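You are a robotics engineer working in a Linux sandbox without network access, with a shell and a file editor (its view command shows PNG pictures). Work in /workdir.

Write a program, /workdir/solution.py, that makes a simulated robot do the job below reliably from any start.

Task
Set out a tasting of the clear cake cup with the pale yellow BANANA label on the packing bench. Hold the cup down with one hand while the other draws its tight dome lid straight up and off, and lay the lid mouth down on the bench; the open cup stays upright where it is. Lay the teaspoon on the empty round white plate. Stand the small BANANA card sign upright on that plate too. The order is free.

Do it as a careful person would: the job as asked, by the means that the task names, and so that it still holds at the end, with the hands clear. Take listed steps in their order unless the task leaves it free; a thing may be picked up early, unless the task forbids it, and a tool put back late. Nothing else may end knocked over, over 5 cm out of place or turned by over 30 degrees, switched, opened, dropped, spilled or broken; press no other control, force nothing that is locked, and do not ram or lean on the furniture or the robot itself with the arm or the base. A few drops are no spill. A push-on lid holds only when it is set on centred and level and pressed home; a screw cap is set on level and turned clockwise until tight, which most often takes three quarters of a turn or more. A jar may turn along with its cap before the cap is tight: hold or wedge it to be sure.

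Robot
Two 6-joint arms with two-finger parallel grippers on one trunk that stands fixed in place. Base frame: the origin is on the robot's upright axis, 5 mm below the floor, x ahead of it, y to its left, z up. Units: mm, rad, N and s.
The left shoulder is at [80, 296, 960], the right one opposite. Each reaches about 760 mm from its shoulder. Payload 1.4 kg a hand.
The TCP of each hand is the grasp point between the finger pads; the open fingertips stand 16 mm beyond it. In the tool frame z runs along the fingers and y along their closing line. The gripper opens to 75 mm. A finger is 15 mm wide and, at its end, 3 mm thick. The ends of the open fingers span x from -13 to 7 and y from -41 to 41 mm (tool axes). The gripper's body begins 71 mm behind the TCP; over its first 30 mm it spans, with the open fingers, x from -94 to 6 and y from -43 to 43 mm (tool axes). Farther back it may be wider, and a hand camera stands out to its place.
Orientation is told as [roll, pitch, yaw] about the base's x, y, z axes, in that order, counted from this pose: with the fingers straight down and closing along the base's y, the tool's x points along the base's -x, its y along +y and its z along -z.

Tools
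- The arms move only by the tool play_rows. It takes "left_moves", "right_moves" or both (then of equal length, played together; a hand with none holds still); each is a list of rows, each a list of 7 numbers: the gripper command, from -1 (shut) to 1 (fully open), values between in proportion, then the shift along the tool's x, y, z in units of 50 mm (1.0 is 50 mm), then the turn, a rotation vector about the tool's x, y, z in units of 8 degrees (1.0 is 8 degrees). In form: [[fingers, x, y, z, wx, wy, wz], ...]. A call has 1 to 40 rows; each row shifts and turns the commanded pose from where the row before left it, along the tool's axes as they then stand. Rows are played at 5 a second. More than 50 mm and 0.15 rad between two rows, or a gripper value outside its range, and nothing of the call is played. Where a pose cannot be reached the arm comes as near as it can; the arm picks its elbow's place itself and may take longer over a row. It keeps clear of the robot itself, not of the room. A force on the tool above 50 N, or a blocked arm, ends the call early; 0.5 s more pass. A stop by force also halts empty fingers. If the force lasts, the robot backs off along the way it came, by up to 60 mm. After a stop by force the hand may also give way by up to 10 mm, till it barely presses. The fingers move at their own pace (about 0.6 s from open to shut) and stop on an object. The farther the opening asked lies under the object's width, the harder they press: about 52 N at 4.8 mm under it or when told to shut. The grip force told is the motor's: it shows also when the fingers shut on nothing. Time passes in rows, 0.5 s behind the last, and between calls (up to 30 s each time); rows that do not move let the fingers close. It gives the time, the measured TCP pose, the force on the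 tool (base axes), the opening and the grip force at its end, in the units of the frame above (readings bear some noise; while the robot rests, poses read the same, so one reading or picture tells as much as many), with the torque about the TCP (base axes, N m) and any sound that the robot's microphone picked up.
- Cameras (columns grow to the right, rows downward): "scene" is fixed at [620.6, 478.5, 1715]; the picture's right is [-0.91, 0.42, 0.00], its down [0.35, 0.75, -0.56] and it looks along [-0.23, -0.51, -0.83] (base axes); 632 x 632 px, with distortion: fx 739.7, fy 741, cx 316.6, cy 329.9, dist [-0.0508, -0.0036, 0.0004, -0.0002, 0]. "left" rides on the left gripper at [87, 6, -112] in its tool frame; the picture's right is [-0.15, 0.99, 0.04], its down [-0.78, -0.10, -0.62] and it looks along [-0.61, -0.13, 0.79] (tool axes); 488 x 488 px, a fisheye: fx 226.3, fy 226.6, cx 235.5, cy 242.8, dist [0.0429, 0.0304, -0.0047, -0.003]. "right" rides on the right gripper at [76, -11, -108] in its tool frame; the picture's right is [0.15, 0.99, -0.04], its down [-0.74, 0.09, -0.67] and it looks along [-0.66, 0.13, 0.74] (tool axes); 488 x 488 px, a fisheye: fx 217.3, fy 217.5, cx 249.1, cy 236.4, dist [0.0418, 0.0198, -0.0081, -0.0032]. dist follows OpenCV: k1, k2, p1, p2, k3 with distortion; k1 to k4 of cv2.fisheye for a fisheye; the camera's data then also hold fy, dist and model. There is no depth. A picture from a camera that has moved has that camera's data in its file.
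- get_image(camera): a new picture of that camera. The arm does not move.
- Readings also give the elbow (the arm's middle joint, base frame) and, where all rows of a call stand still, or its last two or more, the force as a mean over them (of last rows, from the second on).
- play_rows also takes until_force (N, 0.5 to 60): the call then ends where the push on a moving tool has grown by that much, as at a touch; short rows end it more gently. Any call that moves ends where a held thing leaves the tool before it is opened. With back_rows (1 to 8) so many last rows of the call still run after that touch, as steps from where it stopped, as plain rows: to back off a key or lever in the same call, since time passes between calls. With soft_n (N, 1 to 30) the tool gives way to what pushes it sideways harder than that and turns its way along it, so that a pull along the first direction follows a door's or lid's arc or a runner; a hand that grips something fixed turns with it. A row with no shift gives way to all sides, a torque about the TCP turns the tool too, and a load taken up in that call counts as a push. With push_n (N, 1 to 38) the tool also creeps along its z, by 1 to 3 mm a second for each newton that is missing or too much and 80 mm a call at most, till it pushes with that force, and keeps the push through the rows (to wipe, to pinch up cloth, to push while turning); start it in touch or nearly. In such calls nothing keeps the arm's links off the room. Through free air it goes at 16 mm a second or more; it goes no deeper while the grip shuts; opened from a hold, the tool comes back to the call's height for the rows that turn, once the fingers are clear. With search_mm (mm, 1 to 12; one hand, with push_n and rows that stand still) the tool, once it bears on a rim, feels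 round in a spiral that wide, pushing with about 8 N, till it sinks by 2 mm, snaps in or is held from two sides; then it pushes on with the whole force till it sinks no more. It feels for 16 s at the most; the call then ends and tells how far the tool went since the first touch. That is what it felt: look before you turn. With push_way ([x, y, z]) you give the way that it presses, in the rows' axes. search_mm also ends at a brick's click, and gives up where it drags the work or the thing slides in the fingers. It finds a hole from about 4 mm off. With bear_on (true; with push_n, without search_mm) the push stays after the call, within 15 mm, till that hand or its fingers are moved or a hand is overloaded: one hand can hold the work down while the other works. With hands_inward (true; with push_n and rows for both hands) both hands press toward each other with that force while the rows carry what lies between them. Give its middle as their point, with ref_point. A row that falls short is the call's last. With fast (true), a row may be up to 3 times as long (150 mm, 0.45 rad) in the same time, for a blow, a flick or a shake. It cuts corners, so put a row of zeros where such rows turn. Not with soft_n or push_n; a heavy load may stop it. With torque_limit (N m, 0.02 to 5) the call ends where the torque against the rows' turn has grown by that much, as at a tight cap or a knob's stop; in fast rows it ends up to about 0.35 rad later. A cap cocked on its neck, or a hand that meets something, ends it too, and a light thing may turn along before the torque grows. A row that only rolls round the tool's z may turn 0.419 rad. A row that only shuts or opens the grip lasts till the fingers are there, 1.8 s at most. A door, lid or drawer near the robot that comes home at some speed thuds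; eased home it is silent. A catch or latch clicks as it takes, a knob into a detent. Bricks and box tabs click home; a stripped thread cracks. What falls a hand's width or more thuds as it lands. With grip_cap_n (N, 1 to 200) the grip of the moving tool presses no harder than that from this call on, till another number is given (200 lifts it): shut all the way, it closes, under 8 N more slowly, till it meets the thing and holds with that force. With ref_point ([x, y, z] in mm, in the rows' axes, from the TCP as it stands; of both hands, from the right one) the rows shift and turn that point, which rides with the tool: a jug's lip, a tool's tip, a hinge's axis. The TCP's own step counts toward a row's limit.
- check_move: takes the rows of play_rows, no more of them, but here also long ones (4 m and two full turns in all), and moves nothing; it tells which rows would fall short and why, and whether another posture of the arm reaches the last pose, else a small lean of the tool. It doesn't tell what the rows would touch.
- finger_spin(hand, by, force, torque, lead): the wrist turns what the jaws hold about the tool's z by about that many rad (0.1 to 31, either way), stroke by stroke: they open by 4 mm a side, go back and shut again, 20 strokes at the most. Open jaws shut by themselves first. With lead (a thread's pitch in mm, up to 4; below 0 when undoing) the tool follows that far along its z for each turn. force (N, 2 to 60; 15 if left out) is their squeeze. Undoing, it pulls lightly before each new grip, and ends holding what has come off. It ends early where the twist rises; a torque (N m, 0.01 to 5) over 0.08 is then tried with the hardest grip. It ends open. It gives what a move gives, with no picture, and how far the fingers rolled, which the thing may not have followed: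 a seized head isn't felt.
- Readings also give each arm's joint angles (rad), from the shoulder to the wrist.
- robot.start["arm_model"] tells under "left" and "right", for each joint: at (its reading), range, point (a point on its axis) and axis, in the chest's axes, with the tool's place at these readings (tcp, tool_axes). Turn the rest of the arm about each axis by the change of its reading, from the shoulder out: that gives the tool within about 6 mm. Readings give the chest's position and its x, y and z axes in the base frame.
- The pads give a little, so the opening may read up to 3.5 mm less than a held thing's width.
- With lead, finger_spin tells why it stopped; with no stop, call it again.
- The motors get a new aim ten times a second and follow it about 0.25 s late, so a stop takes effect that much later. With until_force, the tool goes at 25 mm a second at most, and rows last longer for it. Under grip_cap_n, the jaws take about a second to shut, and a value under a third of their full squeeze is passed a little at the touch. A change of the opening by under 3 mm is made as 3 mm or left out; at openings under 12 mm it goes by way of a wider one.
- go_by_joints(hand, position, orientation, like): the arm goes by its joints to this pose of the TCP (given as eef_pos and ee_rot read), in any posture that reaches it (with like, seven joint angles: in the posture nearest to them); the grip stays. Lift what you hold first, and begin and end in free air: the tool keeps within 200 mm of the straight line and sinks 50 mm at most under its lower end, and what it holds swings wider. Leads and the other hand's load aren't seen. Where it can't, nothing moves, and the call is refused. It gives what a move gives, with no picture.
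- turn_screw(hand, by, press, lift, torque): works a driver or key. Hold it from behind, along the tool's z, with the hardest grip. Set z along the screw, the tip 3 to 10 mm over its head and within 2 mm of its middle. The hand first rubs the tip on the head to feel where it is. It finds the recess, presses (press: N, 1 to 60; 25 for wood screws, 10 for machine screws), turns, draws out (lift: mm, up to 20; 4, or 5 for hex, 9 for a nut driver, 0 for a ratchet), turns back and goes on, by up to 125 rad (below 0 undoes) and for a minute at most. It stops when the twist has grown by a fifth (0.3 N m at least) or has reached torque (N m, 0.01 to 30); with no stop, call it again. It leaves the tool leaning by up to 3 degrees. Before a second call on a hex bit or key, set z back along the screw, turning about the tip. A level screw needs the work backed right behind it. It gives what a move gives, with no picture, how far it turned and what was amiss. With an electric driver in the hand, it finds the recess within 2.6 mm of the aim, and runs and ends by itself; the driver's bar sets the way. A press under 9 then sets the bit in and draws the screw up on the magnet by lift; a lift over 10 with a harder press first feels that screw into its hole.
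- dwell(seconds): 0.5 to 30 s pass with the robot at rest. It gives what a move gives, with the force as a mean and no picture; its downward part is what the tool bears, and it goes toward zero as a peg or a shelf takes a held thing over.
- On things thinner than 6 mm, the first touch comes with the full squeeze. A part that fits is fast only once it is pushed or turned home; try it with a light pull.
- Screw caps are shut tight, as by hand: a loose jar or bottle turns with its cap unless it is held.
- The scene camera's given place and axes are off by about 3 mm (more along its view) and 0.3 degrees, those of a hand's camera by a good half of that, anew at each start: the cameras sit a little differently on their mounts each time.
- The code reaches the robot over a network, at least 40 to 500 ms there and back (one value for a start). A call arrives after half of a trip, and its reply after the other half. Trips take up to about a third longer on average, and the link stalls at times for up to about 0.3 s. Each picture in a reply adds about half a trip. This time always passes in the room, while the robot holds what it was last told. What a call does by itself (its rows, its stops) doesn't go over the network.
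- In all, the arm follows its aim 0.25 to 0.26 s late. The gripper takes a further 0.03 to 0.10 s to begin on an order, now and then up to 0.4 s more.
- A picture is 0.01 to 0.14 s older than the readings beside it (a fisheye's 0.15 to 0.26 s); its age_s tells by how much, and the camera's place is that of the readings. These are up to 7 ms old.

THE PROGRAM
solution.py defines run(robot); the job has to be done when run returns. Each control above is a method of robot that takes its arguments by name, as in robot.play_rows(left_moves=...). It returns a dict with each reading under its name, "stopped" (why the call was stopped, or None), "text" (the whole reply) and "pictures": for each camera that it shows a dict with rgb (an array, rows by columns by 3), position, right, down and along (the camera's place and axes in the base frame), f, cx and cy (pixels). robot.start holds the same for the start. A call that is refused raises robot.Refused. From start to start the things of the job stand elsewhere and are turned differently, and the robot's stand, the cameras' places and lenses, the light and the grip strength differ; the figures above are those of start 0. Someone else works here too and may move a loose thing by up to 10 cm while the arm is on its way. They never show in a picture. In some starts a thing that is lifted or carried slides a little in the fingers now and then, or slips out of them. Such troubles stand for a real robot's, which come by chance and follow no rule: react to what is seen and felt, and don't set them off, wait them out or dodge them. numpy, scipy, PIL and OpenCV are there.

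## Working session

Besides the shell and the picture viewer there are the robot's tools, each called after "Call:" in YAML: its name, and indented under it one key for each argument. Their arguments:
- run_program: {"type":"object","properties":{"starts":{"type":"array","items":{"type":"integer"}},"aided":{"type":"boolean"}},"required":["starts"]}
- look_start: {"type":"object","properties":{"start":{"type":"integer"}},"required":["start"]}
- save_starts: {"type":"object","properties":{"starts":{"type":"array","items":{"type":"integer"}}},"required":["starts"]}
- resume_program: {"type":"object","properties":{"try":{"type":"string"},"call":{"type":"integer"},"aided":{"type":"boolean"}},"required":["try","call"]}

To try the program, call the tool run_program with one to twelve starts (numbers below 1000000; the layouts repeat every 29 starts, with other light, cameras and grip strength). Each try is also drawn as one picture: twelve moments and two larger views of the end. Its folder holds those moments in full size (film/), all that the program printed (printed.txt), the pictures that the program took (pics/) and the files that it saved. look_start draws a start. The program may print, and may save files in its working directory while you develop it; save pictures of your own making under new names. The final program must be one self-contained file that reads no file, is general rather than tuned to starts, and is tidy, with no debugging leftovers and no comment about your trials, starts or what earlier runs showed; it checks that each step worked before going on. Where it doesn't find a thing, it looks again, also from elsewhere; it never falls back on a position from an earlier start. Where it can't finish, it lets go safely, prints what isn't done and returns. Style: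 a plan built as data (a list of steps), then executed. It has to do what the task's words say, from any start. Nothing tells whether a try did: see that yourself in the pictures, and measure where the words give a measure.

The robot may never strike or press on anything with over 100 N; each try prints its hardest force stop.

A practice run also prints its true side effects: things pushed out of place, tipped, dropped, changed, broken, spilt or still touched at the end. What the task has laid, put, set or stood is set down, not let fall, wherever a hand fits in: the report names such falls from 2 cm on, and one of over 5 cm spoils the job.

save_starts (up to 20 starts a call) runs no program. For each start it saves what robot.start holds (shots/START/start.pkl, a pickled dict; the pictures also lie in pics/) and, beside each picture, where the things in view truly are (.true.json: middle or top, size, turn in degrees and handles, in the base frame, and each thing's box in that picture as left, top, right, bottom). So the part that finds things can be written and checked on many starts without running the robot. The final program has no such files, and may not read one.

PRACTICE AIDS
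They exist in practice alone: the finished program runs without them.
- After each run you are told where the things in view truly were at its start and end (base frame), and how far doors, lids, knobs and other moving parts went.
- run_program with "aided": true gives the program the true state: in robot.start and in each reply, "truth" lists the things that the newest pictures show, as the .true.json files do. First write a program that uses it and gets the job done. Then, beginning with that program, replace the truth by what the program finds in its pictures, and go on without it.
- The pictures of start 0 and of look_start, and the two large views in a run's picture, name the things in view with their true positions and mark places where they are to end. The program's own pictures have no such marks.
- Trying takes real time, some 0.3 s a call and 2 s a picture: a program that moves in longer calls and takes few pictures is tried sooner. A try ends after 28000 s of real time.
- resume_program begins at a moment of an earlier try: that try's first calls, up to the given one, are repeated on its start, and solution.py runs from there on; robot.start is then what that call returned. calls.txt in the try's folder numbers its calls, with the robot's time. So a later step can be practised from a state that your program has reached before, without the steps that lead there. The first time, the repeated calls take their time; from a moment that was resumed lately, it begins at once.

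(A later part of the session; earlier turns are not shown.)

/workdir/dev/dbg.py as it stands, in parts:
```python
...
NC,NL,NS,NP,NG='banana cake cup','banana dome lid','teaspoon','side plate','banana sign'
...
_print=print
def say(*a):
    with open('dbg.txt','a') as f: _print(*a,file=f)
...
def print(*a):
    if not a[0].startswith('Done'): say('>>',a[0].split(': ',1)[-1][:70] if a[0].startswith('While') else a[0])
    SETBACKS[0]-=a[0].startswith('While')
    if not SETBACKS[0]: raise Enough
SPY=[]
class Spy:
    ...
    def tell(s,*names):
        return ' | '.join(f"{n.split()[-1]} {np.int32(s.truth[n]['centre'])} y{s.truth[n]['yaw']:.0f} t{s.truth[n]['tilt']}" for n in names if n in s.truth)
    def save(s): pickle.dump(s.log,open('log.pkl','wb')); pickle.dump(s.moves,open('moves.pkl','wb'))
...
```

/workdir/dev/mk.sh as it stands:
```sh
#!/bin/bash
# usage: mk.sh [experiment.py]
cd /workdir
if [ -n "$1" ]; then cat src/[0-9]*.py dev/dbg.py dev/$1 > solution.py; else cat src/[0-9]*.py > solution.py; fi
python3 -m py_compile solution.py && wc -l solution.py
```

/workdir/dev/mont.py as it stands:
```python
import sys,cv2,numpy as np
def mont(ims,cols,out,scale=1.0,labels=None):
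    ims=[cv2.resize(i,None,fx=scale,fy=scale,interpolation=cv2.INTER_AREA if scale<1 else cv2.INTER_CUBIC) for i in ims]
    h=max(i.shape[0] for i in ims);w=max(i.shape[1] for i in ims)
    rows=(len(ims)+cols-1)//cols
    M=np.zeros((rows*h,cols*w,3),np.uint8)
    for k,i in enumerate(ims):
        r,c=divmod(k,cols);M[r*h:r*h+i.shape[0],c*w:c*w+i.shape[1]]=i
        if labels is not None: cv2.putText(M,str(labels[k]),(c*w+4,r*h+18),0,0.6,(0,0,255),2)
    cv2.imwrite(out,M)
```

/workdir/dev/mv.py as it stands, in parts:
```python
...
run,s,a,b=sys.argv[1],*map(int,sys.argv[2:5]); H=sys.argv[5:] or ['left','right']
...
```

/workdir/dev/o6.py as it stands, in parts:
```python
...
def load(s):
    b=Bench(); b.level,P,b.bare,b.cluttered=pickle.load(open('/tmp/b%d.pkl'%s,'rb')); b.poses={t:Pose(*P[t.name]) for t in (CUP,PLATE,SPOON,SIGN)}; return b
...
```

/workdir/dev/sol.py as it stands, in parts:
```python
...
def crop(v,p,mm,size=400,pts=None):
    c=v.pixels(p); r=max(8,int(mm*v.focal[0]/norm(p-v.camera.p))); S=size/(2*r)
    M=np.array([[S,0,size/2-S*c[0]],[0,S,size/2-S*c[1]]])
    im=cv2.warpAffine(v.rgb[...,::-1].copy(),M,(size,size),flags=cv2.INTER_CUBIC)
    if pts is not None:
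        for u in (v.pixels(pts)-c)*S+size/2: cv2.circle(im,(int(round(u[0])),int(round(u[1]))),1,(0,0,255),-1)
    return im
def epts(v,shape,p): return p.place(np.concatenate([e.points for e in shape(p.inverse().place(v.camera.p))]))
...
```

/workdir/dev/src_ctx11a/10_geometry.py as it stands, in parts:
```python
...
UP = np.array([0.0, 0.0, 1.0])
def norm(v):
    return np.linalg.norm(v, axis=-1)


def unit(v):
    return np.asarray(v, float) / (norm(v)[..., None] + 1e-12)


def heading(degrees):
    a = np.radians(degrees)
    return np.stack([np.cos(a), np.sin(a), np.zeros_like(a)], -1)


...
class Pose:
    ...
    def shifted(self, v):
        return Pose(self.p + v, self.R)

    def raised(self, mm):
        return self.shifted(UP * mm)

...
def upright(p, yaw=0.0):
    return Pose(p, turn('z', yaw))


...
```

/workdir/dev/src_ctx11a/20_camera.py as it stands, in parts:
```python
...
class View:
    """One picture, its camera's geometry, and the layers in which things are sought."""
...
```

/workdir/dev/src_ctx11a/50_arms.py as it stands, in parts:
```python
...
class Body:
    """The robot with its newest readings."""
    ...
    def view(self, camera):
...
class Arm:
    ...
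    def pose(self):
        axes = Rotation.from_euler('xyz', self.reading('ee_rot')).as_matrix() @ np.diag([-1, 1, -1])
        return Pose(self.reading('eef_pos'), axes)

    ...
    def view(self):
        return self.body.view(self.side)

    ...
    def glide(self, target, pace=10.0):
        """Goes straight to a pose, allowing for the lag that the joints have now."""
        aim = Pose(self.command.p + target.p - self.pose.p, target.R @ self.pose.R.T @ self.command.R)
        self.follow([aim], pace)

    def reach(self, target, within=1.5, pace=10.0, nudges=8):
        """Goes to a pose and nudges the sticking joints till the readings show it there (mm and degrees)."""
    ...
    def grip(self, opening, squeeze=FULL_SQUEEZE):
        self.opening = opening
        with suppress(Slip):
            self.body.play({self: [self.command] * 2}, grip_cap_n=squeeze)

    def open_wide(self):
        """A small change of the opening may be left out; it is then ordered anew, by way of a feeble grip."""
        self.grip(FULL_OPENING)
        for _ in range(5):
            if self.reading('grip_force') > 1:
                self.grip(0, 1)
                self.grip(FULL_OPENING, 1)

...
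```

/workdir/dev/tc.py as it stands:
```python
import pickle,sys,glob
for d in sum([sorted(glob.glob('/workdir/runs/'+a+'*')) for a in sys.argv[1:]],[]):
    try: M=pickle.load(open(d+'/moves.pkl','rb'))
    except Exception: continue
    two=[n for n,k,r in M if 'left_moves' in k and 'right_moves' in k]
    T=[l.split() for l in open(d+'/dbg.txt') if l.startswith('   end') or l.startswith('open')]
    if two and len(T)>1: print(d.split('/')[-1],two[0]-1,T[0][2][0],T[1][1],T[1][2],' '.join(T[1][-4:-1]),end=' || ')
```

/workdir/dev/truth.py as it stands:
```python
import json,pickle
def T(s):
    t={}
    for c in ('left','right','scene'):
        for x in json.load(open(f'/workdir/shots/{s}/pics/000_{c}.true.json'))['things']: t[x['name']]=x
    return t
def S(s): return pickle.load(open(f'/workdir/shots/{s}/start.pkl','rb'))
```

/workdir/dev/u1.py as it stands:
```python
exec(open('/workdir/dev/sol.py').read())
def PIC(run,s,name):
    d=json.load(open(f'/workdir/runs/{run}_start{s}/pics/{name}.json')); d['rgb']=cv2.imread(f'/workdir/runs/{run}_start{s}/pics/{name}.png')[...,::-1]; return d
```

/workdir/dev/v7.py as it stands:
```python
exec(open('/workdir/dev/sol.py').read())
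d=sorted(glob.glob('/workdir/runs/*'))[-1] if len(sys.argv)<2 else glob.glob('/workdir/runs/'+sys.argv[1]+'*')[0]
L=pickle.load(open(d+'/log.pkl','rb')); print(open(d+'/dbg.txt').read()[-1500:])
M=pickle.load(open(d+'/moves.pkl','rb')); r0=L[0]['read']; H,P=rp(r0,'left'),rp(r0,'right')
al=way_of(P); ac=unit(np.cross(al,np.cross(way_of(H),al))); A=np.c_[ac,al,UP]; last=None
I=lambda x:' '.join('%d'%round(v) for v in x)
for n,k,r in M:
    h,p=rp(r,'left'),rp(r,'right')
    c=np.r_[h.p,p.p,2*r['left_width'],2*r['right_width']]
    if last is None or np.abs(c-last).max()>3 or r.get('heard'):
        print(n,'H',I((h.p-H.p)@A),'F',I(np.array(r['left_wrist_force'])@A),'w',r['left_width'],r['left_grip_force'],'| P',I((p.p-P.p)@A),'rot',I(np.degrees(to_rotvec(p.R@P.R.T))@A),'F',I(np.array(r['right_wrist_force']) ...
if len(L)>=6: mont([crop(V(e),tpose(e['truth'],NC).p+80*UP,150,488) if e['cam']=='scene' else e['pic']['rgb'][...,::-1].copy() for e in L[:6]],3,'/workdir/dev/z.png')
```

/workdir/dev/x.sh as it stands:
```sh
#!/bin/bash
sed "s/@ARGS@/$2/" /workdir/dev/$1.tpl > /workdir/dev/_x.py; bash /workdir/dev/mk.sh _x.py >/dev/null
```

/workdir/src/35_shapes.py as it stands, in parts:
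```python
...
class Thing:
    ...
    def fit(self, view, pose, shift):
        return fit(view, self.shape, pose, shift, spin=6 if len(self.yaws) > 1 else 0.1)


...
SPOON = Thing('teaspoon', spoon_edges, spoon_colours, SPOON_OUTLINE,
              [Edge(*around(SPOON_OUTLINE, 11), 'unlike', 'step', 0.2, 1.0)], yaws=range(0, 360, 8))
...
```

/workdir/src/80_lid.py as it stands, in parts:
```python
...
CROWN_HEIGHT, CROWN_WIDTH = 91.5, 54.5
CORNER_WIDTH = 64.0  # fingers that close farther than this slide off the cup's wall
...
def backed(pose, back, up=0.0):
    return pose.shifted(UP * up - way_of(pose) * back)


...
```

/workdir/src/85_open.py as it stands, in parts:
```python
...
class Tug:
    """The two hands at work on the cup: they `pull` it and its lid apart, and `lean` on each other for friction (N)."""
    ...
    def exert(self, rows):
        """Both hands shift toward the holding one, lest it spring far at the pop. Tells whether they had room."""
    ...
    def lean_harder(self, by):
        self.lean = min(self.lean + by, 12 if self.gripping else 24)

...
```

```bash
cd /workdir && cut -c1-170 runs/076_start222/dbg.txt; cut -c1-170 runs/076_start227/dbg.txt; cat dev/mv.py
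```

```text
survey 11 plate 8,-8 z3; cup 4,-9 y1; spoon 8,-8 y1; sign 8,-7 y0
take 11 teaspoon right cost 16 dn 60 spot [ 570. -138.  916.] 0.0
  w 6.1
  release 46 6.1 teaspoon [ 573 -130  921] y4 t3
survey 57 plate 8,-8 z3; cup 2,-10 y1; spoon 11,-8 y0; sign 8,-6 y0
nudge 61 cup [605 212 932] y-89 t0
open 82 left cost 28 s8 t-15 hold -67/48 pinch dn 9 cup [593 213 932] y-98 t0
   end 3.0 3.0/0 ] 74.2 54.4 pop 121
  after cup [595 215 932] y-101 t0
  lay 126 [524.  96. 850.] 25.0 54.4
survey 148 plate 8,-8 z3; cup 3,-12; lid 6,-6; spoon 12,-8 y1; sign 8,-7 y-1
take 148 sign right cost 30 dn 57 spot [567. -81. 916.] -170.0
  w 2.2
  release 177 2.5 sign [571 -70 940] y-167 t4
survey 188 plate 8,-8 z3; cup 5,-12; lid 7,-6; spoon 12,-8 y0; sign 4,-8 y-1
END cup [595 215 932] y-101 t0 | lid [526  83 923] y-114 t0 | teaspoon [ 562 -122  919] y5 t13 | sign [572 -71 936] y-168 t0 | plate [562 -91 914] y86 t0
survey 11 plate 1,0 z0; cup 0,-2 y0; spoon 2,0 y0; sign 2,2 y0
take 11 teaspoon left cost 100 dn 50 spot [559. -99. 904.] -20.0
  w 1.7
  release 52 2.4 teaspoon [ 559 -103  914] y-30 t88
survey 63 plate 1,-1 z0; cup 0,1 y0; spoon -10,12 y3; sign 2,2 y0
nudge 69 cup [609 214 922] y-106 t0
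open 90 left cost 38 s24 t6 hold -64/48 pinch dn 9 cup [579 217 922] y-101 t0
   ! 128 2 (left hand): the held thing left the tool; th None
   ! 137 2 (left hand): the held thing left the tool; th None
   ! 148 2 (right hand): the held thing left the tool; t None
   end 11.5 8.0/3 ] 62.4 46.1  149
  after cup [629 139 922] y-72 t0
>> the lid did not come off.
survey 166 plate 1,-1 z0; cup 3,3 y0; spoon -2,3 y-7; sign 2,2 y0
nudge 170 cup [629 139 922] y-72 t0
open 194 right cost 155 s40 t-18 hold 72/4 pinch dn 20 cup [600 175 922] y-91 t0
   ! 252 2 (left hand): the held thing left the tool; th None
   end 19.0 10.0/4 ] 0.0 47.5  252
  after cup [626 158 922] y-142 t0
>> the lid did not come off.
survey 268 plate 1,-1 z0; cup 1,4 y0; spoon 2,2 y-5; sign 2,2 y0
>> the banana cake cup is not where it was.
     teaspoon 0.36
survey 282 plate 1,-1 z0; cup 3,3 y0; spoon 1,1 y2; sign 2,3 y0
>> the banana cake cup is not where it was.
survey 296 plate 1,-1 z0; cup 1,1 y1; spoon -2,3 y-7; sign 2,3 y0
survey 323 plate 1,-1 z0; cup 0,1 y1; spoon -1,2 y-9; sign 2,3 y0
>> Cannot lay the lid mouth down on the bench: it is not to be seen from any lookout.
take 323 sign right cost 9 dn 61 spot [ 536. -150.  904.] 120.0
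  w 1.9
  release 350 2.4 sign [ 538 -150  928] y119 t3
survey 361 plate 1,-1 z0; cup 2,2 y0; spoon -6,10 y3; sign 2,0 y2
>> NOT done: draw the lid off the banana cake cup.
>> NOT done: lay the lid mouth down on the bench.
END cup [626 158 922] y-142 t0 | lid [626 158 969] y-142 t0 | teaspoon [ 556 -110  911] y-41 t19 | sign [ 538 -150  926] y119 t0 | plate [ 556 -137  904] y-18 t0
exec(open('/workdir/dev/sol.py').read())
run,s,a,b=sys.argv[1],*map(int,sys.argv[2:5]); H=sys.argv[5:] or ['left','right']
for n,k,r in MOV(run,s):
    if a<=n<=b:
        o=[str(n)]
        for h in H:
            m=k.get(h+'_moves'); P=rp(r,h)
            d=(P.R@np.sum(np.array(m)[:,1:4],0)*50).round().astype(int) if m else '-'
            o.append(f"{h[0]} {len(m) if m else 0} {d} {P.p.round().astype(int)} w{r[h+'_width']} F{np.int32(r[h+'_wrist_force'])}")
        print(*o,'STOP' if r['stopped'] else '',r.get('heard') or '')
```

```bash
cd /workdir && python3 dev/tc.py 076; cat > dev/t6.tpl <<'E'


BASE,GAIN,SQ,LOW=@ARGS@
def clasp(self):
    self.holder.grip(CORNER_WIDTH, SQ*self.lean + 2)
    self.holder.opening = max(self.holder.width - 3.5, CORNER_WIDTH)
def pull_apart(self):
    self.exert(6)
    self.clasp()
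    while not self.popped and not self.hopeless:
        before = self.slippage
        if not self.exert(2):
            self.lean_harder(-0.5)
            self.pull += 0.25
        elif self.slippage < before + 1.5 or self.pull < 2:
            self.pull += 0.5
            if self.slips and not self.popped:
                self.lean_harder(GAIN/2); self.holder.grip(self.holder.opening,SQ*self.lean+2)
        elif not self.popped:
            say('slip',SPY[0].n,self.lean,self.pull)
            self.lean_harder(BASE)
            self.slips += 1
            pull,self.pull=self.pull,0
            self.exert(4); self.holder.open_wide(); self.clasp(); self.pull=pull; self.exert(6)
Tug.clasp=clasp; Tug.pull_apart=pull_apart
def run(robot):
    spy=Spy(robot); body=Body(spy); h,p=body.left,body.right; h.opening=75; p.opening=CROWN_WIDTH-8
    spy.log.append(dict(read=spy.last))
    if LOW: T=h.pose.raised(-LOW); h.glide(backed(T,3)); h.reach(T,within=1.2,nudges=4)
    t=Tug(body,h,p)
    with suppress(Setback): t.pull_apart()
    say(t.lean,t.pull,t.slips); p.view(); say(p.width,spy.tell(NL,NC)); spy.save()
E
bash dev/x.sh t6 "2.5,0.8,1,0"; python3 - <<'E'
import pickle
M=pickle.load(open('/workdir/runs/076_start227/moves.pkl','rb'))
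print([(n,r['left_width'],r['left_grip_force'],r['right_grip_force']) for n,k,r in M if 122<=n<=148][::2])
E
```

```text
076_start222 112 l 3.0 3.0/0 74.2 54.4 pop || 076_start227 125 l 11.5 8.0/3 ] 62.4 46.1 || [(122, 74.9, 0.5, 52.1), (124, 74.9, 0.8, 52.5), (126, 74.9, 1.2, 51.1), (128, 70.1, 0.1, 49.6), (130, 70.3, 2.2, 49.8), (132, 70.3, 2.1, 49.2), (134, 70.3, 2.0, 49.1), (136, 70.3, 1.6, 49.7), (138, 62.9, 1.4, 48.4), (140, 62.9, 2.5, 48.3), (142, 63.1, 2.9, 48.0), (144, 63.1, 3.8, 47.6), (146, 63.4, 4.2, 46.8), (148, 62.4, 0.0, 0.0)]
```

Call:
resume_program:
  try: "076_start227"
  call: 125
  aided: true

```text
start 227: the program ran to its end; ended at 226 s after 34 calls; force stops 0; side effects: cup banana was moved or tipped; picture: runs/077_start227/film.png
truly, at the start (base frame, mm): banana cake cup middle [609.0, 214.0, 922.0], turned -106.0 degrees; teaspoon middle [503.0, 142.0, 901.0], turned -69.0 degrees; side plate middle [556.0, -138.0, 904.0], turned -18.0 degrees; banana sign middle [536.0, -321.0, 920.0], turned -175.0 degrees; small banana cake middle [609.0, 214.0, 929.0], turned -78.0 degrees; banana dome lid middle [609.0, 214.0, 969.0], turned -106.0 degrees; right bench cupboard door middle [429.0, -414.0, 505.0], turned to 0.0 degrees (shut 0.0, open 108.0); left bench cupboard door middle [484.0, 150.0, 505.0], turned to 0.0 degrees (shut 0.0, open 108.0); cream jug middle [723.0, -212.0, 944.0], turned -130.0 degrees; glass of glaze middle [747.0, 30.0, 937.0], turned 105.0 degrees; spare silk sunflower middle [756.0, -347.0, 945.0], turned 84.0 degrees; bud pot middle [753.0, -347.0, 920.0], turned 84.0 degrees
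truly, at the end (base frame, mm): banana cake cup middle [598.0, 176.0, 922.0], turned -113.0 degrees; teaspoon middle [556.0, -109.0, 911.0], turned -41.0 degrees; side plate middle [556.0, -137.0, 904.0], turned -18.0 degrees; banana sign middle [536.0, -321.0, 920.0], turned -175.0 degrees; small banana cake middle [598.0, 175.0, 929.0], turned -77.0 degrees; banana dome lid middle [598.0, 176.0, 969.0], turned -113.0 degrees; glass of glaze middle [747.0, 30.0, 937.0], turned 105.0 degrees; microwave door middle [893.0, 233.0, 1035.0], turned to 0.0 degrees (shut 0.0, open 100.0); microwave timer dial middle [843.0, 7.0, 991.0], turned to 0.0 degrees (shut 0.0, open 300.0); microwave power dial middle [843.0, 7.0, 1089.0], turned to 180.0 degrees (shut 0.0, open 180.0); left bench cupboard door middle [484.0, 150.0, 505.0], turned to 0.0 degrees (shut 0.0, open 108.0)
truly, parts that move: right bench cupboard door turns from 0 (shut) to 108 (open) degrees: 0 at the start, 0 to 0 on the way, 0 at the end; left bench cupboard door turns from 0 (shut) to 108 (open) degrees: 0 at the start, 0 to 0 on the way, 0 at the end; microwave power dial turns from 0 (shut) to 180 (open) degrees: 180 at the start, 180 to 180 on the way, 180 at the end; microwave timer dial turns from 0 (shut) to 300 (open) degrees: 0 at the start, 0 to 0 on the way, 0 at the end; microwave door turns from 0 (shut) to 100 (open) degrees: 0 at the start, 0 to 0 on the way, 0 at the end
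```

```bash
cd /workdir && python3 dev/v7.py
```

```text
slip 8 3 2.5
   ! 12 6 (left hand): the held thing left the tool; th None
slip 29 8.700000000000003 6.5
   ! 31 1 (right hand): the held thing left the tool; t None
11.200000000000003 6.5 2
46.1 lid [598 176 969] y-113 t0 | cup [598 176 922] y-113 t0

1 H 0 1 0 F -4 -4 0 w 74.9 0.8 | P -2 0 0 rot 1 0 0 F 3 0 2 55.0  
3 H -7 4 -3 F -3 -1 0 w 71.3 0.2 | P -5 1 0 rot 1 0 1 F 3 1 1 54.7  
4 H -3 1 -4 F -6 -3 1 w 71.3 0.7 | P -4 0 1 rot 1 0 0 F 3 -6 0 54.7  
8 H -2 1 -7 F -4 -2 1 w 71.3 0.8 | P -3 1 2 rot 1 0 0 F 2 -1 0 54.5  
9 H -2 1 -8 F -4 0 0 w 69.1 4.0 | P -6 1 2 rot 1 0 0 F 5 0 1 54.5  
10 H -2 0 -8 F -5 0 0 w 74.9 0.0 | P -8 1 1 rot 1 1 1 F 5 -3 1 54.5  
11 H -3 0 -8 F -4 2 0 w 70.3 4.7 | P -8 1 1 rot 1 0 1 F 6 -4 1 54.5  
12 H -8 1 -12 F 1 1 0 w 66.0 0.4 | P 1 1 2 rot 1 -1 -1 F 1 -2 -1 54.5 (left hand): the held t 
13 H -6 1 -11 F -3 1 0 w 66.5 1.8 | P -6 1 4 rot 1 1 0 F 5 0 -2 54.5  
23 H -8 0 -11 F -5 1 2 w 66.7 4.0 | P -11 1 7 rot 1 1 1 F 7 4 -5 54.2  
29 H -9 -1 -11 F -4 5 1 w 66.7 4.5 | P -14 2 10 rot 2 1 1 F 8 -4 -6 54.2  
30 H -12 -2 -11 F -4 6 -1 w 67.0 4.2 | P -21 2 6 rot 2 1 2 F 10 5 1 54.2  
31 H -8 -6 -12 F 0 1 0 w 74.9 0.1 | P -77 -1 49 rot 8 5 9 F 1 -4 1 46.1 (right hand): the held  
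32 H -6 -4 -10 F 0 1 0 w 62.9 0.0 | P -79 -1 48 rot 8 6 9 F 0 -3 -1 46.1  
33 H 7 1 1 F 3 7 0 w 62.9 0.1 | P -124 -10 68 rot 9 8 17 F 0 5 -2 46.1  
```

```bash
cd /workdir && cat > dev/t7.tpl <<'E'


def run(robot):
    spy=Spy(robot); body=Body(spy); h,p=body.left,body.right; h.opening=75; p.opening=CROWN_WIDTH-8
    p.view(); h.view()
    t=Tug(body,h,p); ex=t.exert
    def exert(rows):
        r=ex(rows)
        if t.pull>=4: spy.tag='%.1f/%.1f'%(t.lean,t.pull); p.view(); h.view()
        return r
    t.exert=exert
    with suppress(Setback): t.pull_apart()
    say(t.lean,t.pull,t.slips); p.view(); say(p.width,spy.tell(NL,NC)); spy.save()
E
bash dev/x.sh t7 ""; cat > dev/v8.py <<'E'
exec(open('/workdir/dev/sol.py').read())
d=sorted(glob.glob('/workdir/runs/*'))[-1]; L=pickle.load(open(d+'/log.pkl','rb')); print(open(d+'/dbg.txt').read()[-600:])
ok=[e for e in L if e['read']['right_width']>52]
R=[e for e in ok if e['cam']=='right']; H=[e for e in ok if e['cam']=='left']
for e in R: x=e['truth'][NL]; print(e['tag'],x['centre'],x['yaw'],x['tilt'],e['truth'][NC]['foot_top_z'],e['read']['right_width'],e['read']['left_width'])
ims=[]
for E_,box in((R,(130,120,370,280)),(H,(130,70,370,230))):
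  for e in (E_[0],E_[len(E_)//2],E_[-1]):
    ims.append(cv2.resize(e['pic']['rgb'][box[1]:box[3],box[0]:box[2],::-1],None,fx=2,fy=2,interpolation=cv2.INTER_CUBIC))
ims=[np.uint8(255*(i/i.max())**0.7) for i in ims]
mont(ims,3,'/workdir/dev/z.png')
E
```

```text
(no output)
```

Call:
resume_program:
  try: "076_start227"
  call: 125
  aided: true

```text
start 227: the program ran to its end; ended at 216 s after 47 calls; force stops 0; side effects: the hand isn't clear of cup banana; picture: runs/078_start227/film.png
truly, at the start (base frame, mm): banana cake cup middle [609.0, 214.0, 922.0], turned -106.0 degrees; teaspoon middle [503.0, 142.0, 901.0], turned -69.0 degrees; side plate middle [556.0, -138.0, 904.0], turned -18.0 degrees; banana sign middle [536.0, -321.0, 920.0], turned -175.0 degrees; small banana cake middle [609.0, 214.0, 929.0], turned -78.0 degrees; banana dome lid middle [609.0, 214.0, 969.0], turned -106.0 degrees; right bench cupboard door middle [429.0, -414.0, 505.0], turned to 0.0 degrees (shut 0.0, open 108.0); left bench cupboard door middle [484.0, 150.0, 505.0], turned to 0.0 degrees (shut 0.0, open 108.0); cream jug middle [723.0, -212.0, 944.0], turned -130.0 degrees; glass of glaze middle [747.0, 30.0, 937.0], turned 105.0 degrees; spare silk sunflower middle [756.0, -347.0, 945.0], turned 84.0 degrees; bud pot middle [753.0, -347.0, 920.0], turned 84.0 degrees
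truly, at the end (base frame, mm): banana cake cup middle [602.0, 195.0, 922.0], turned -79.0 degrees; teaspoon middle [556.0, -109.0, 911.0], turned -41.0 degrees; side plate middle [556.0, -137.0, 904.0], turned -18.0 degrees; banana sign middle [536.0, -321.0, 920.0], turned -175.0 degrees; small banana cake middle [603.0, 195.0, 929.0], turned -49.0 degrees; banana dome lid middle [602.0, 195.0, 969.0], turned -79.0 degrees; glass of glaze middle [747.0, 30.0, 937.0], turned 105.0 degrees; microwave door middle [893.0, 233.0, 1035.0], turned to 0.0 degrees (shut 0.0, open 100.0); microwave timer dial middle [843.0, 7.0, 991.0], turned to 0.0 degrees (shut 0.0, open 300.0); microwave power dial middle [843.0, 7.0, 1089.0], turned to 180.0 degrees (shut 0.0, open 180.0)
truly, parts that move: right bench cupboard door turns from 0 (shut) to 108 (open) degrees: 0 at the start, 0 to 0 on the way, 0 at the end; left bench cupboard door turns from 0 (shut) to 108 (open) degrees: 0 at the start, 0 to 0 on the way, 0 at the end; microwave door turns from 0 (shut) to 100 (open) degrees: 0 at the start, 0 to 0 on the way, 0 at the end; microwave timer dial turns from 0 (shut) to 300 (open) degrees: 0 at the start, 0 to 0 on the way, 0 at the end; microwave power dial turns from 0 (shut) to 180 (open) degrees: 180 at the start, 180 to 180 on the way, 180 at the end
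```

```bash
cd /workdir && python3 dev/v8.py
```

```text
   ! 5 1 (left hand): the held thing left the tool; th None
   ! 43 2 (right hand): the held thing left the tool; t None
11.0 8.0 3
46.1 lid [602 195 969] y-79 t0 | cup [602 195 922] y-79 t0

 [582.0, 214.0, 969.0] -105.0 0 [894.0, 950.0] 55.0 74.9
5.0/4.0 [583.0, 214.0, 971.0] -101.0 2 [894.0, 954.0] 54.5 62.4
5.2/4.5 [583.0, 215.0, 971.0] -101.0 2 [894.0, 954.0] 54.5 62.4
5.5/5.0 [583.0, 215.0, 971.0] -101.0 2 [894.0, 955.0] 54.5 62.4
5.8/5.5 [582.0, 215.0, 971.0] -101.0 2 [894.0, 955.0] 54.5 62.4
6.0/6.0 [582.0, 216.0, 973.0] -101.0 3 [895.0, 957.0] 54.2 62.6
7.5/6.0 [580.0, 218.0, 972.0] -101.0 4 [894.0, 958.0] 54.2 62.6
8.0/6.5 [580.0, 218.0, 973.0] -100.0 4 [894.0, 958.0] 54.2 62.6
8.5/7.0 [579.0, 219.0, 973.0] -100.0 4 [895.0, 959.0] 54.2 62.6
9.0/7.5 [578.0, 220.0, 974.0] -100.0 4 [896.0, 959.0] 54.2 62.9
```

View /workdir/dev/z.png

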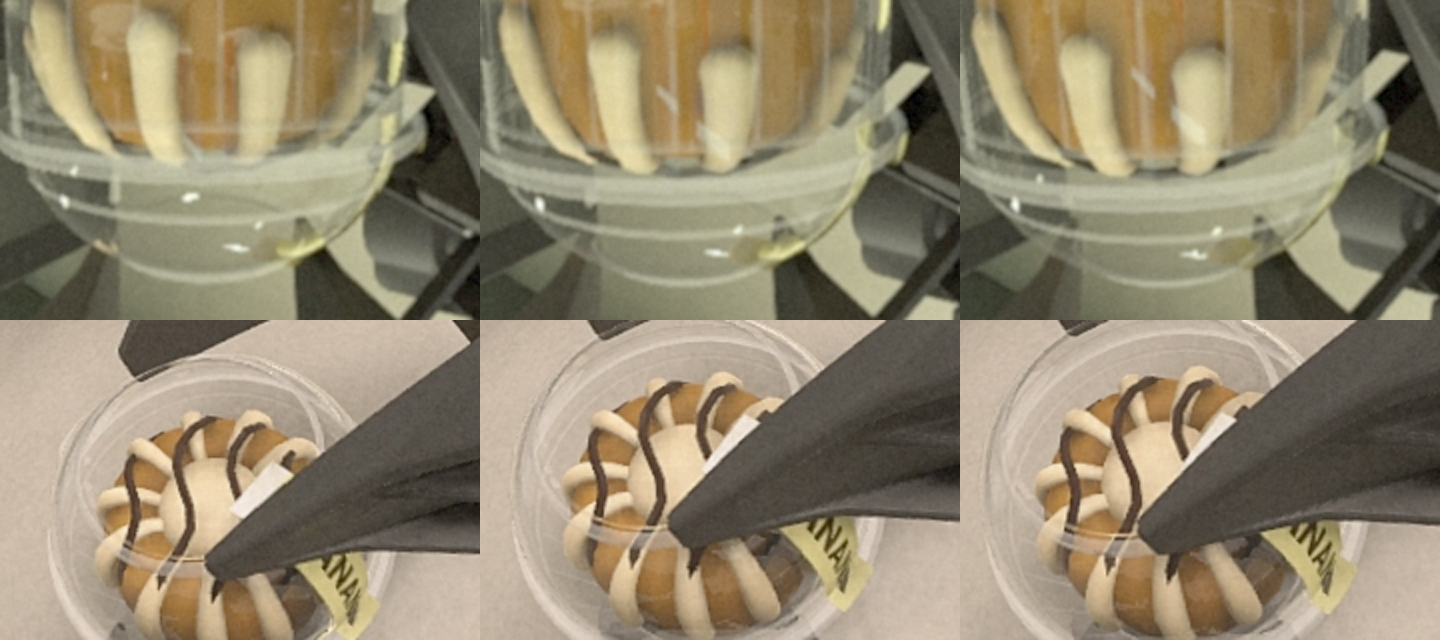

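```bash
cd /workdir && cat > dev/t8.tpl <<'E'


def run(robot):
    spy=Spy(robot); body=Body(spy); h,p=body.left,body.right; h.opening=75; p.opening=CROWN_WIDTH-8
    spy.log.append(dict(read=spy.last))
    LOW,LEAN,SQ,PULLS=@ARGS@
    if LOW: T=h.pose.raised(-LOW); h.glide(backed(T,3)); h.reach(T,within=1.2,nudges=4)
    t=Tug(body,h,p)
    t.lean=LEAN; t.exert(8); h.grip(CORNER_WIDTH,SQ); h.opening=CORNER_WIDTH
    for t.pull in PULLS:
        t.exert(1)
        if t.popped or t.hopeless: break
    say(t.pull); p.view(); say(p.width,spy.tell(NL,NC)); spy.save()
E
bash dev/x.sh t8 "0,8,10,(2,4,5,6,7,8,9,10,11,12,13,14)"; sed -i 's/np.abs(c-last).max()>3 /np.abs(c-last).max()>2 /' dev/v7.py
```

```text
(no output)
```

Call:
resume_program:
  try: "076_start227"
  call: 125
  aided: true

```text
start 227: the program ran to its end; ended at 195 s after 11 calls; force stops 0; side effects: the hand isn't clear of cup banana; picture: runs/079_start227/film.png
truly, at the start (base frame, mm): banana cake cup middle [609.0, 214.0, 922.0], turned -106.0 degrees; teaspoon middle [503.0, 142.0, 901.0], turned -69.0 degrees; side plate middle [556.0, -138.0, 904.0], turned -18.0 degrees; banana sign middle [536.0, -321.0, 920.0], turned -175.0 degrees; small banana cake middle [609.0, 214.0, 929.0], turned -78.0 degrees; banana dome lid middle [609.0, 214.0, 969.0], turned -106.0 degrees; right bench cupboard door middle [429.0, -414.0, 505.0], turned to 0.0 degrees (shut 0.0, open 108.0); left bench cupboard door middle [484.0, 150.0, 505.0], turned to 0.0 degrees (shut 0.0, open 108.0); cream jug middle [723.0, -212.0, 944.0], turned -130.0 degrees; glass of glaze middle [747.0, 30.0, 937.0], turned 105.0 degrees; spare silk sunflower middle [756.0, -347.0, 945.0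], turned 84.0 degrees; bud pot middle [753.0, -347.0, 920.0], turned 84.0 degrees
truly, at the end (base frame, mm): banana cake cup middle [592.0, 195.0, 922.0], turned -90.0 degrees; teaspoon middle [556.0, -109.0, 911.0], turned -41.0 degrees; side plate middle [556.0, -137.0, 904.0], turned -18.0 degrees; banana sign middle [536.0, -321.0, 920.0], turned -175.0 degrees; small banana cake middle [592.0, 194.0, 929.0], turned -59.0 degrees; banana dome lid middle [592.0, 195.0, 969.0], turned -90.0 degrees; glass of glaze middle [747.0, 30.0, 937.0], turned 105.0 degrees; microwave door middle [893.0, 233.0, 1035.0], turned to 0.0 degrees (shut 0.0, open 100.0); microwave timer dial middle [843.0, 7.0, 991.0], turned to 0.0 degrees (shut 0.0, open 300.0); microwave power dial middle [843.0, 7.0, 1089.0], turned to 180.0 degrees (shut 0.0, open 180.0)
truly, parts that move: right bench cupboard door turns from 0 (shut) to 108 (open) degrees: 0 at the start, 0 to 0 on the way, 0 at the end; left bench cupboard door turns from 0 (shut) to 108 (open) degrees: 0 at the start, 0 to 0 on the way, 0 at the end; microwave door turns from 0 (shut) to 100 (open) degrees: 0 at the start, 0 to 0 on the way, 0 at the end; microwave timer dial turns from 0 (shut) to 300 (open) degrees: 0 at the start, 0 to 0 on the way, 0 at the end; microwave power dial turns from 0 (shut) to 180 (open) degrees: 180 at the start, 180 to 180 on the way, 180 at the end
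```

```bash
cd /workdir && python3 dev/v7.py
```

```text
   ! 10 1 (right hand): the held thing left the tool; t None
10
46.1 lid [592 195 969] y-90 t0 | cup [592 195 922] y-90 t0

1 H 1 1 0 F -3 3 0 w 74.9 1.1 | P -8 1 1 rot 2 0 0 F 8 -1 1 54.7  
4 H 0 1 -1 F -6 0 2 w 73.9 6.0 | P -8 1 4 rot 2 0 0 F 8 -1 -3 54.7  
7 H -2 0 -3 F -7 -2 2 w 71.8 6.0 | P -8 1 7 rot 2 0 0 F 7 3 -5 54.5  
8 H -4 -1 -4 F -8 0 4 w 68.6 6.9 | P -9 1 9 rot 2 0 0 F 7 3 -6 54.5  
9 H -6 1 -7 F -7 0 4 w 66.0 6.4 | P -11 2 13 rot 3 0 0 F 8 -1 -6 54.2  
10 H 4 1 -2 F -1 0 0 w 62.2 0.1 | P -64 -2 66 rot 9 5 7 F 0 -1 0 46.1 (right hand): the held  
```

```bash
cd /workdir && sed -n 60,100p runs/075_start222/calls.txt | awk '{printf "%s:%s%s ",$1,$2,substr($4,1,1)}'; echo; python3 dev/mv.py 076 222 66 82 left; cat > dev/t9.py <<'E'


def run(robot):
    spy=Spy(robot); body=Body(spy); s=robot.start; body.left.view()
    _print(s.get('heard'),s['stopped'],s['left_eef_pos'],s['left_width'],s['left_wrist_force'],spy.tell(NL,NC),spy.truth[NC]['foot_top_z'])
E
bash dev/mk.sh t9.py
```

```text
60:121.9p 61:122.2g 62:127.9p 63:130.4p 64:131.5p 65:131.8g 66:133.9p 67:135.0p 68:135.3g 69:136.9p 70:137.9p 71:139.0p 72:141.3p 73:142.7p 74:144.3p 75:145.4p 76:146.4p 77:147.5p 78:148.6p 79:149.6p 80:150.7p 81:151.8p 82:154.3p 83:155.4p 84:157.3p 85:160.2p 86:166.3p 87:167.3p 88:167.7g 89:173.2p 90:174.3p 91:174.7g 92:177.2p 93:178.4p 94:179.6p 95:179.9g 96:182.1p 97:183.2p 98:184.3p 99:185.4p 100:186.5p 
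66 l 1 [1 2 2] [ 601  220 1008] w74.9 F[4 2 2]  
68 l 2 [  3  -5 -13] [604 215 998] w74.9 F[0 0 2]  
69 l 1 [ 0  0 -3] [604 216 995] w74.9 F[-7  0 -1]  
70 l 2 [0 0 0] [604 214 996] w67.0 F[-7  0  0]  
71 l 2 [ 0  0 -8] [605 214 997] w66.6 F[-1  0  5]  
72 l 2 [0 0 0] [ 605  212 1000] w56.9 F[0 1 3]  
73 l 1 [0 0 4] [ 605  212 1000] w56.9 F[-1  0  3]  
74 l 1 [0 0 4] [ 606  213 1002] w54.4 F[-2  0  1]  
75 l 8 [-9  4 -1] [ 599  213 1003] w54.4 F[-4 -2  0]  
76 l 1 [-2  3 -1] [ 593  218 1001] w54.4 F[-3 -1  0]  
77 l 1 [ 2 -1  1] [ 594  217 1001] w54.4 F[-5 -1  1]  
78 l 1 [2 0 1] [ 594  216 1001] w54.4 F[-3  0  1]  
79 l 1 [2 0 1] [ 594  216 1001] w54.4 F[-2  0  1]  
80 l 2 [0 0 0] [595 217 998] w74.9 F[-3  0  0]  
81 l 10 [-17  35  75] [ 580  253 1063] w74.9 F[-6 -4 -3]  
1721 solution.py
```

Call:
resume_program:
  try: "075_start222"
  call: 81
  aided: true

```text
start 222: the program ran to its end; ended at 153 s after 1 calls; force stops 0; side effects: cup banana/cap is still touched; picture: runs/080_start222/film.png
truly, at the start (base frame, mm): banana cake cup middle [605.0, 212.0, 932.0], turned -89.0 degrees; teaspoon middle [467.0, 59.0, 911.0], turned 66.0 degrees; side plate middle [562.0, -91.0, 914.0], turned 86.0 degrees; banana sign middle [478.0, -302.0, 930.0], turned -152.0 degrees; small banana cake middle [605.0, 212.0, 939.0], turned -61.0 degrees; banana dome lid middle [605.0, 212.0, 979.0], turned -89.0 degrees; right bench cupboard door middle [397.0, -420.0, 515.0], turned to 0.0 degrees (shut 0.0, open 108.0); bud pot middle [721.0, -356.0, 930.0], turned 84.0 degrees; spare silk sunflower middle [724.0, -355.0, 955.0], turned 84.0 degrees; left bench cupboard door middle [455.0, 143.0, 515.0], turned to 0.0 degrees (shut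 0.0, open 108.0); cream jug middle [727.0, -205.0, 954.0], turned -174.0 degrees
truly, at the end (base frame, mm): banana cake cup middle [607.0, 213.0, 932.0], turned -86.0 degrees; teaspoon middle [566.0, -117.0, 918.0], turned 8.0 degrees; side plate middle [559.0, -93.0, 914.0], turned 86.0 degrees; banana sign middle [478.0, -302.0, 930.0], turned -152.0 degrees; banana dome lid middle [600.0, 212.0, 982.0], turned -87.0 degrees; small banana cake middle [607.0, 211.0, 939.0], turned -60.0 degrees; glass of glaze middle [718.0, 10.0, 947.0], turned 46.0 degrees; microwave door middle [864.0, 224.0, 1045.0], turned to 0.0 degrees (shut 0.0, open 100.0); microwave timer dial middle [813.0, -2.0, 1002.0], turned to 0.0 degrees (shut 0.0, open 300.0); microwave power dial middle [813.0, -2.0, 1099.0], turned to 180.0 degrees (shut 0.0, open 180.0); spare silk sunflower middle [724.0, -355.0, 955.0], turned 84.0 degrees; bud pot middle [721.0, -356.0, 930.0], turned 84.0 degrees; cream jug middle [727.0, -205.0, 954.0], turned -174.0 degrees; carrot dome lid middle [702.0, -592.0, 979.0], turned -90.0 degrees
truly, parts that move: right bench cupboard door turns from 0 (shut) to 108 (open) degrees: 0 at the start, 0 to 0 on the way, 0 at the end; left bench cupboard door turns from 0 (shut) to 108 (open) degrees: 0 at the start, 0 to 0 on the way, 0 at the end; microwave power dial turns from 0 (shut) to 180 (open) degrees: 180 at the start, 180 to 180 on the way, 180 at the end; microwave timer dial turns from 0 (shut) to 300 (open) degrees: 0 at the start, 0 to 0 on the way, 0 at the end; microwave door turns from 0 (shut) to 100 (open) degrees: 0 at the start, 0 to 0 on the way, 0 at the end; stand mixer beater turns from 0 (shut) to 180 (open) degrees: 0 at the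 start, 0 to 0 on the way, 0 at the end
None None [601.8, 212.1, 1005.1] 54.4 [-1.1, -0.2, -0.8] lid [600 212 982] y-87 t4 | cup [607 213 932] y-86 t0 [904.0, 960.0]
```

Call:
resume_program:
  try: "075_start222"
  call: 76
  aided: true

```text
start 222: the program ran to its end; ended at 147 s after 1 calls; force stops 0; side effects: cup banana/cap is still touched; picture: runs/081_start222/film.png
truly, at the start (base frame, mm): banana cake cup middle [605.0, 212.0, 932.0], turned -89.0 degrees; teaspoon middle [467.0, 59.0, 911.0], turned 66.0 degrees; side plate middle [562.0, -91.0, 914.0], turned 86.0 degrees; banana sign middle [478.0, -302.0, 930.0], turned -152.0 degrees; small banana cake middle [605.0, 212.0, 939.0], turned -61.0 degrees; banana dome lid middle [605.0, 212.0, 979.0], turned -89.0 degrees; right bench cupboard door middle [397.0, -420.0, 515.0], turned to 0.0 degrees (shut 0.0, open 108.0); bud pot middle [721.0, -356.0, 930.0], turned 84.0 degrees; spare silk sunflower middle [724.0, -355.0, 955.0], turned 84.0 degrees; left bench cupboard door middle [455.0, 143.0, 515.0], turned to 0.0 degrees (shut 0.0, open 108.0); cream jug middle [727.0, -205.0, 954.0], turned -174.0 degrees
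truly, at the end (base frame, mm): banana cake cup middle [607.0, 213.0, 932.0], turned -86.0 degrees; teaspoon middle [566.0, -117.0, 918.0], turned 8.0 degrees; side plate middle [559.0, -93.0, 914.0], turned 86.0 degrees; banana sign middle [478.0, -302.0, 930.0], turned -152.0 degrees; banana dome lid middle [606.0, 212.0, 982.0], turned -87.0 degrees; small banana cake middle [607.0, 211.0, 939.0], turned -60.0 degrees; glass of glaze middle [718.0, 10.0, 947.0], turned 46.0 degrees; microwave door middle [864.0, 224.0, 1045.0], turned to 0.0 degrees (shut 0.0, open 100.0); microwave timer dial middle [813.0, -2.0, 1002.0], turned to 0.0 degrees (shut 0.0, open 300.0); microwave power dial middle [813.0, -2.0, 1099.0], turned to 180.0 degrees (shut 0.0, open 180.0); spare silk sunflower middle [724.0, -355.0, 955.0], turned 84.0 degrees; bud pot middle [721.0, -356.0, 930.0], turned 84.0 degrees; cream jug middle [727.0, -205.0, 954.0], turned -174.0 degrees; carrot dome lid middle [702.0, -592.0, 979.0], turned -90.0 degrees
truly, parts that move: right bench cupboard door turns from 0 (shut) to 108 (open) degrees: 0 at the start, 0 to 0 on the way, 0 at the end; left bench cupboard door turns from 0 (shut) to 108 (open) degrees: 0 at the start, 0 to 0 on the way, 0 at the end; microwave power dial turns from 0 (shut) to 180 (open) degrees: 180 at the start, 180 to 180 on the way, 180 at the end; microwave timer dial turns from 0 (shut) to 300 (open) degrees: 0 at the start, 0 to 0 on the way, 0 at the end; microwave door turns from 0 (shut) to 100 (open) degrees: 0 at the start, 0 to 0 on the way, 0 at the end; stand mixer beater turns from 0 (shut) to 180 (open) degrees: 0 at the start, 0 to 0 on the way, 0 at the end
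None None [606.9, 211.9, 1004.0] 54.4 [-3.0, -0.3, 1.3] lid [606 212 982] y-87 t3 | cup [607 213 932] y-86 t0 [904.0, 960.0]
```

```bash
cd /workdir && cat runs/0[3-7]*/dbg.txt | grep '^   !' | awk '{print $NF}' | sort | uniq -c; cat > dev/u4.py <<'E'
exec(open('/workdir/dev/u1.py').read())
ims=[];lab=[]
P=upright((477,158,894),-70); th=SPOON
for n in (52,69,88):
    v=View(PIC('075',227,'%03d_right'%n)); sight=P.p-v.camera.p; across=unit(np.cross(sight,UP)); F=[th.fit(v,P,6)]
    for aside,step in((.09,60),(.18,36)):
        for x,y,_ in aside*heading(np.arange(0,360,step)): F.append(th.fit(v,P.shifted(x*across*norm(sight)+y*np.cross(sight,across)),6))
    F.sort(key=lambda s:-s.quality); print(n,sight,[(s.pose.p.round().tolist(),round(s.pose.yaw),round(s.quality,2),round(th.colours(v,s.pose),1)) for s in F[:3]])
    ims+=[crop(v,P.p,70,330,epts(v,th.shape,Q)) for Q in (P,F[0].pose)]
mont(ims[:4],4,'/workdir/dev/z.png')
E
python3 dev/u4.py; cat src/70_transfer.py
```

```text
      4 'pop')]
    114 None
     14 one')]
      6 pop
      1 rad)")]
      3 rad)')]
      3 thud
52 [   5.1  150.7 -110. ] [([472.0, 173.0, 923.0], -72, np.float64(0.13), np.float64(1.0)), ([499.0, 170.0, 902.0], -72, np.float64(0.12), np.float64(0.2)), ([482.0, 182.0, 912.0], -73, np.float64(0.11), np.float64(1.0))]
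69 [  -0.8  164.8 -106. ] [([468.0, 173.0, 921.0], -74, np.float64(0.18), np.float64(0.5)), ([499.0, 170.0, 904.0], -74, np.float64(0.16), np.float64(0.5)), ([503.0, 166.0, 903.0], -73, np.float64(0.16), np.float64(0.3))]
88 [  -1.3  164.8 -106.4] [([467.0, 174.0, 924.0], -74, np.float64(0.18), np.float64(1.0)), ([501.0, 168.0, 905.0], -73, np.float64(0.13), np.float64(0.2)), ([496.0, 168.0, 908.0], -75, np.float64(0.13), np.float64(0.8))]


# ---------------------------------------------------------------- planning the spoon's and the sign's way to the plate

PAD = np.array([-3.0, 0.0, 8.0])
HAND_CAMERA = np.array([82.0, 0.0, -110.0])
THINNEST = 1.2

# A thing is pinched at one of its `points`, the likeliest first, in the plane through its x axis that leans by `lean`;
# the fingers may meet that plane up to `play` degrees aslant. It is set down with a `gentle` squeeze, at one of the
# `offsets` from the plate's middle, and the fingers then open by `parting`.
Handling = namedtuple('Handling', 'points lean play opening gentle offsets parting')
HANDLING = {SPOON: Handling(vector((-5, 12, -25, -42), 0, 10), 0, 20, 34, 6, (39,), 13),
            SIGN: Handling(vector((0, -20, 20), -4, 35), SIGN_LEAN, 36, 48, 20, (12, 18, 24, 30), 22)}
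Transfer = namedtuple('Transfer', 'cost arm grasp held spot')


def short_of(poses, mm):
    """The poses from which the hand comes down to these, halfway between straight down and along its fingers."""
    return poses.shifted(mm * unit(UP - poses.R[..., 2]))


def vantage(thing, grasps):
    """From where the hand looks before it grasps. The sign shows poorly edge-on, so it is viewed from its front."""
    stations = short_of(grasps, 65)
    lacking = np.maximum(85 - (stations.place(HAND_CAMERA) - SIGN_CARD.mean(0)) @ SIGN_FRONT, 0) * (thing is SIGN)
    return stations.shifted(lacking[..., None] * SIGN_FRONT)


def strain(arm, poses):
    """A cost that grows as the joints near their limits, and is infinite out of reach."""
    spare = slack(arm.side, poses)
    return np.where(spare > 0, np.maximum(22 - spare, 0) ** 2 / 12, np.inf)


def awkwardness(bench, arm, poses, opening, ignored):
    """The cost of working at each pose: strain there and on the way in, crowding, and nearness to the top."""
    cost = strain(arm, poses) + 0.3 * strain(arm, short_of(poses, 60))
    reached = np.isfinite(cost)
    headroom = poses[reached].place(np.concatenate(hand_parts(opening)[2:]))[..., 2].min(-1) - bench.level
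    headroom -= PLATE_HEIGHT * (PLATE in ignored)
    cost[reached] += bench.crowding(poses[reached].place(hand_points(opening)), ignored)
    cost[reached] += np.where(headroom > 6, np.maximum(30 - headroom, 0), np.inf)
    return cost


def grasps_of(thing, skews=(0,), slants=(0,)):
    """Hand poses on a thing, with costs: a row for each way of holding it, a column for each way of meeting it."""
    how = HANDLING[thing]
    point, side, down = combinations(np.arange(len(how.points)), (0, 180), np.arange(30, 151, 5))
    skew, slant = combinations(skews, slants)
    aligned = Pose(R=turn('z', side) @ pointing(0, down)) @ Pose(-PAD)
    met = Pose(how.points[point, None], turn('z', skew) @ turn('x', slant * how.play - how.lean))
    holding = (down - 90) ** 2 / 80 + norm(how.points[point] - how.points[0]) ** 2 / 25
    return met @ aligned[:, None], holding[:, None] + skew ** 2 / 20 + 70 * slant ** 2


def plan_transfer(arms, bench, thing):
    """The easiest way to take a thing to the plate, or else to a spot from which the rest of the way is easy."""
    opening, (held, _) = HANDLING[thing].opening, grasps_of(thing)
    grasps, grasp_costs = grasps_of(thing, np.arange(-50, 51, 10), np.linspace(-1, 1, 9))
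    lookouts = bench.poses[thing] @ vantage(thing, grasps)
    grasp_costs += bench.crowding(lookouts.place(hand_points(opening)[::2]), [thing]) / 2
    taking = {arm: awkwardness(bench, arm, bench.poses[thing] @ grasps, opening, [thing]) + grasp_costs
              + np.maximum(-slack(arm.side, lookouts), 0) for arm in arms}

    def easiest(spots, leaving):
        costs = {arm: taking[arm].min(1) + leaving[arm].min(1) for arm in arms}
        arm = min(arms, key=lambda arm: costs[arm].min())
        k = np.argmin(costs[arm])
        grasp, spot = grasps[k, np.argmin(taking[arm][k])], spots[np.argmin(leaving[arm][k])]
        return Transfer(costs[arm][k], arm, grasp, held[k, 0], spot)

    spots, costs = spots_on_plate(bench, thing)
    serving = {arm: awkwardness(bench, arm, spots @ held, opening, [thing, PLATE]) + costs for arm in arms}
    direct = easiest(spots, serving)
    spots, costs = spots_on_the_way(bench, thing)
    if direct.cost < 150 or not len(costs):
        return direct
    regrasps, regrasp_costs = grasps_of(thing, (-40, -20, 0, 20, 40))
    onward = [(awkwardness(bench, arm, spots[:, None, None] @ regrasps, opening, [thing]) + regrasp_costs).min(2)
              + serving[arm].min(1) for arm in arms]
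    costs += np.min(onward, (0, 2)) + 30
    relayed = easiest(spots, {arm: awkwardness(bench, arm, spots @ held, opening, [thing]) + costs for arm in arms})
    return min(direct, relayed, key=lambda plan: plan.cost)


def ground_plan(thing):
    return around(thing.solid, 6)[0] * (1, 1, 0)


def spots_on_plate(bench, thing):
    """Poses beside the plate's middle, with a cost for nearing its rim or what is already on it.

    Lying crosswise costs too, as the hands could hardly set the other thing alongside.
    """
    yaw, side, offset = combinations(np.arange(0, 360, 10), (72, 90, 108, 252, 270, 288), HANDLING[thing].offsets)
    middle = bench.poses[PLATE].p
    spots = upright(middle + offset[:, None] * heading(yaw + side), yaw)
    extent = norm(spots.place(ground_plan(thing)) - middle).max(-1)
    costs = (extent - extent.min()) ** 2 / 3 + 40 * heading(yaw)[:, 1] ** 2
    for other in bench.poses.keys() & HANDLING.keys() - {thing}:
        gaps = spots.place(ground_plan(thing))[:, :, None] - bench.poses[other].place(ground_plan(other))
        costs += np.maximum(24 - norm(gaps[..., :2]).min((1, 2)), 0) ** 2 / 3
    return spots.raised(PLATE_FLOOR), costs - costs.min()


def bare_places(bench, thing, radius):
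    """Places on the top for a thing of this radius, with a cost for want of room."""
    room = cv2.distanceTransform(bench.bare.astype(np.uint8), cv2.DIST_L2, 5)[::3, ::3] * CELL
    places, room = bench.places[::3, ::3][room > radius], room[room > radius]
    nearby = places[:, None] + lathe((radius + 15, 0), (radius / 2, 0))[::4]
    return places, np.maximum(radius + 40 - room, 0) ** 2 / 10 + bench.crowding(nearby, [thing])


def spots_on_the_way(bench, thing):
    """Poses on the top, near both arms, at which a thing can be left to be taken anew."""
    places, costs = bare_places(bench, thing, 40)
    distances = np.sum([norm(places - shoulder) for shoulder in SHOULDER.values()], 0)
    place, yaw = combinations(np.argsort(costs + distances)[:75:3], np.arange(0, 360, 20))
    spots = upright(places[place], yaw)
    return spots, bench.crowding(spots.place(1.2 * ground_plan(thing)), [thing])
```

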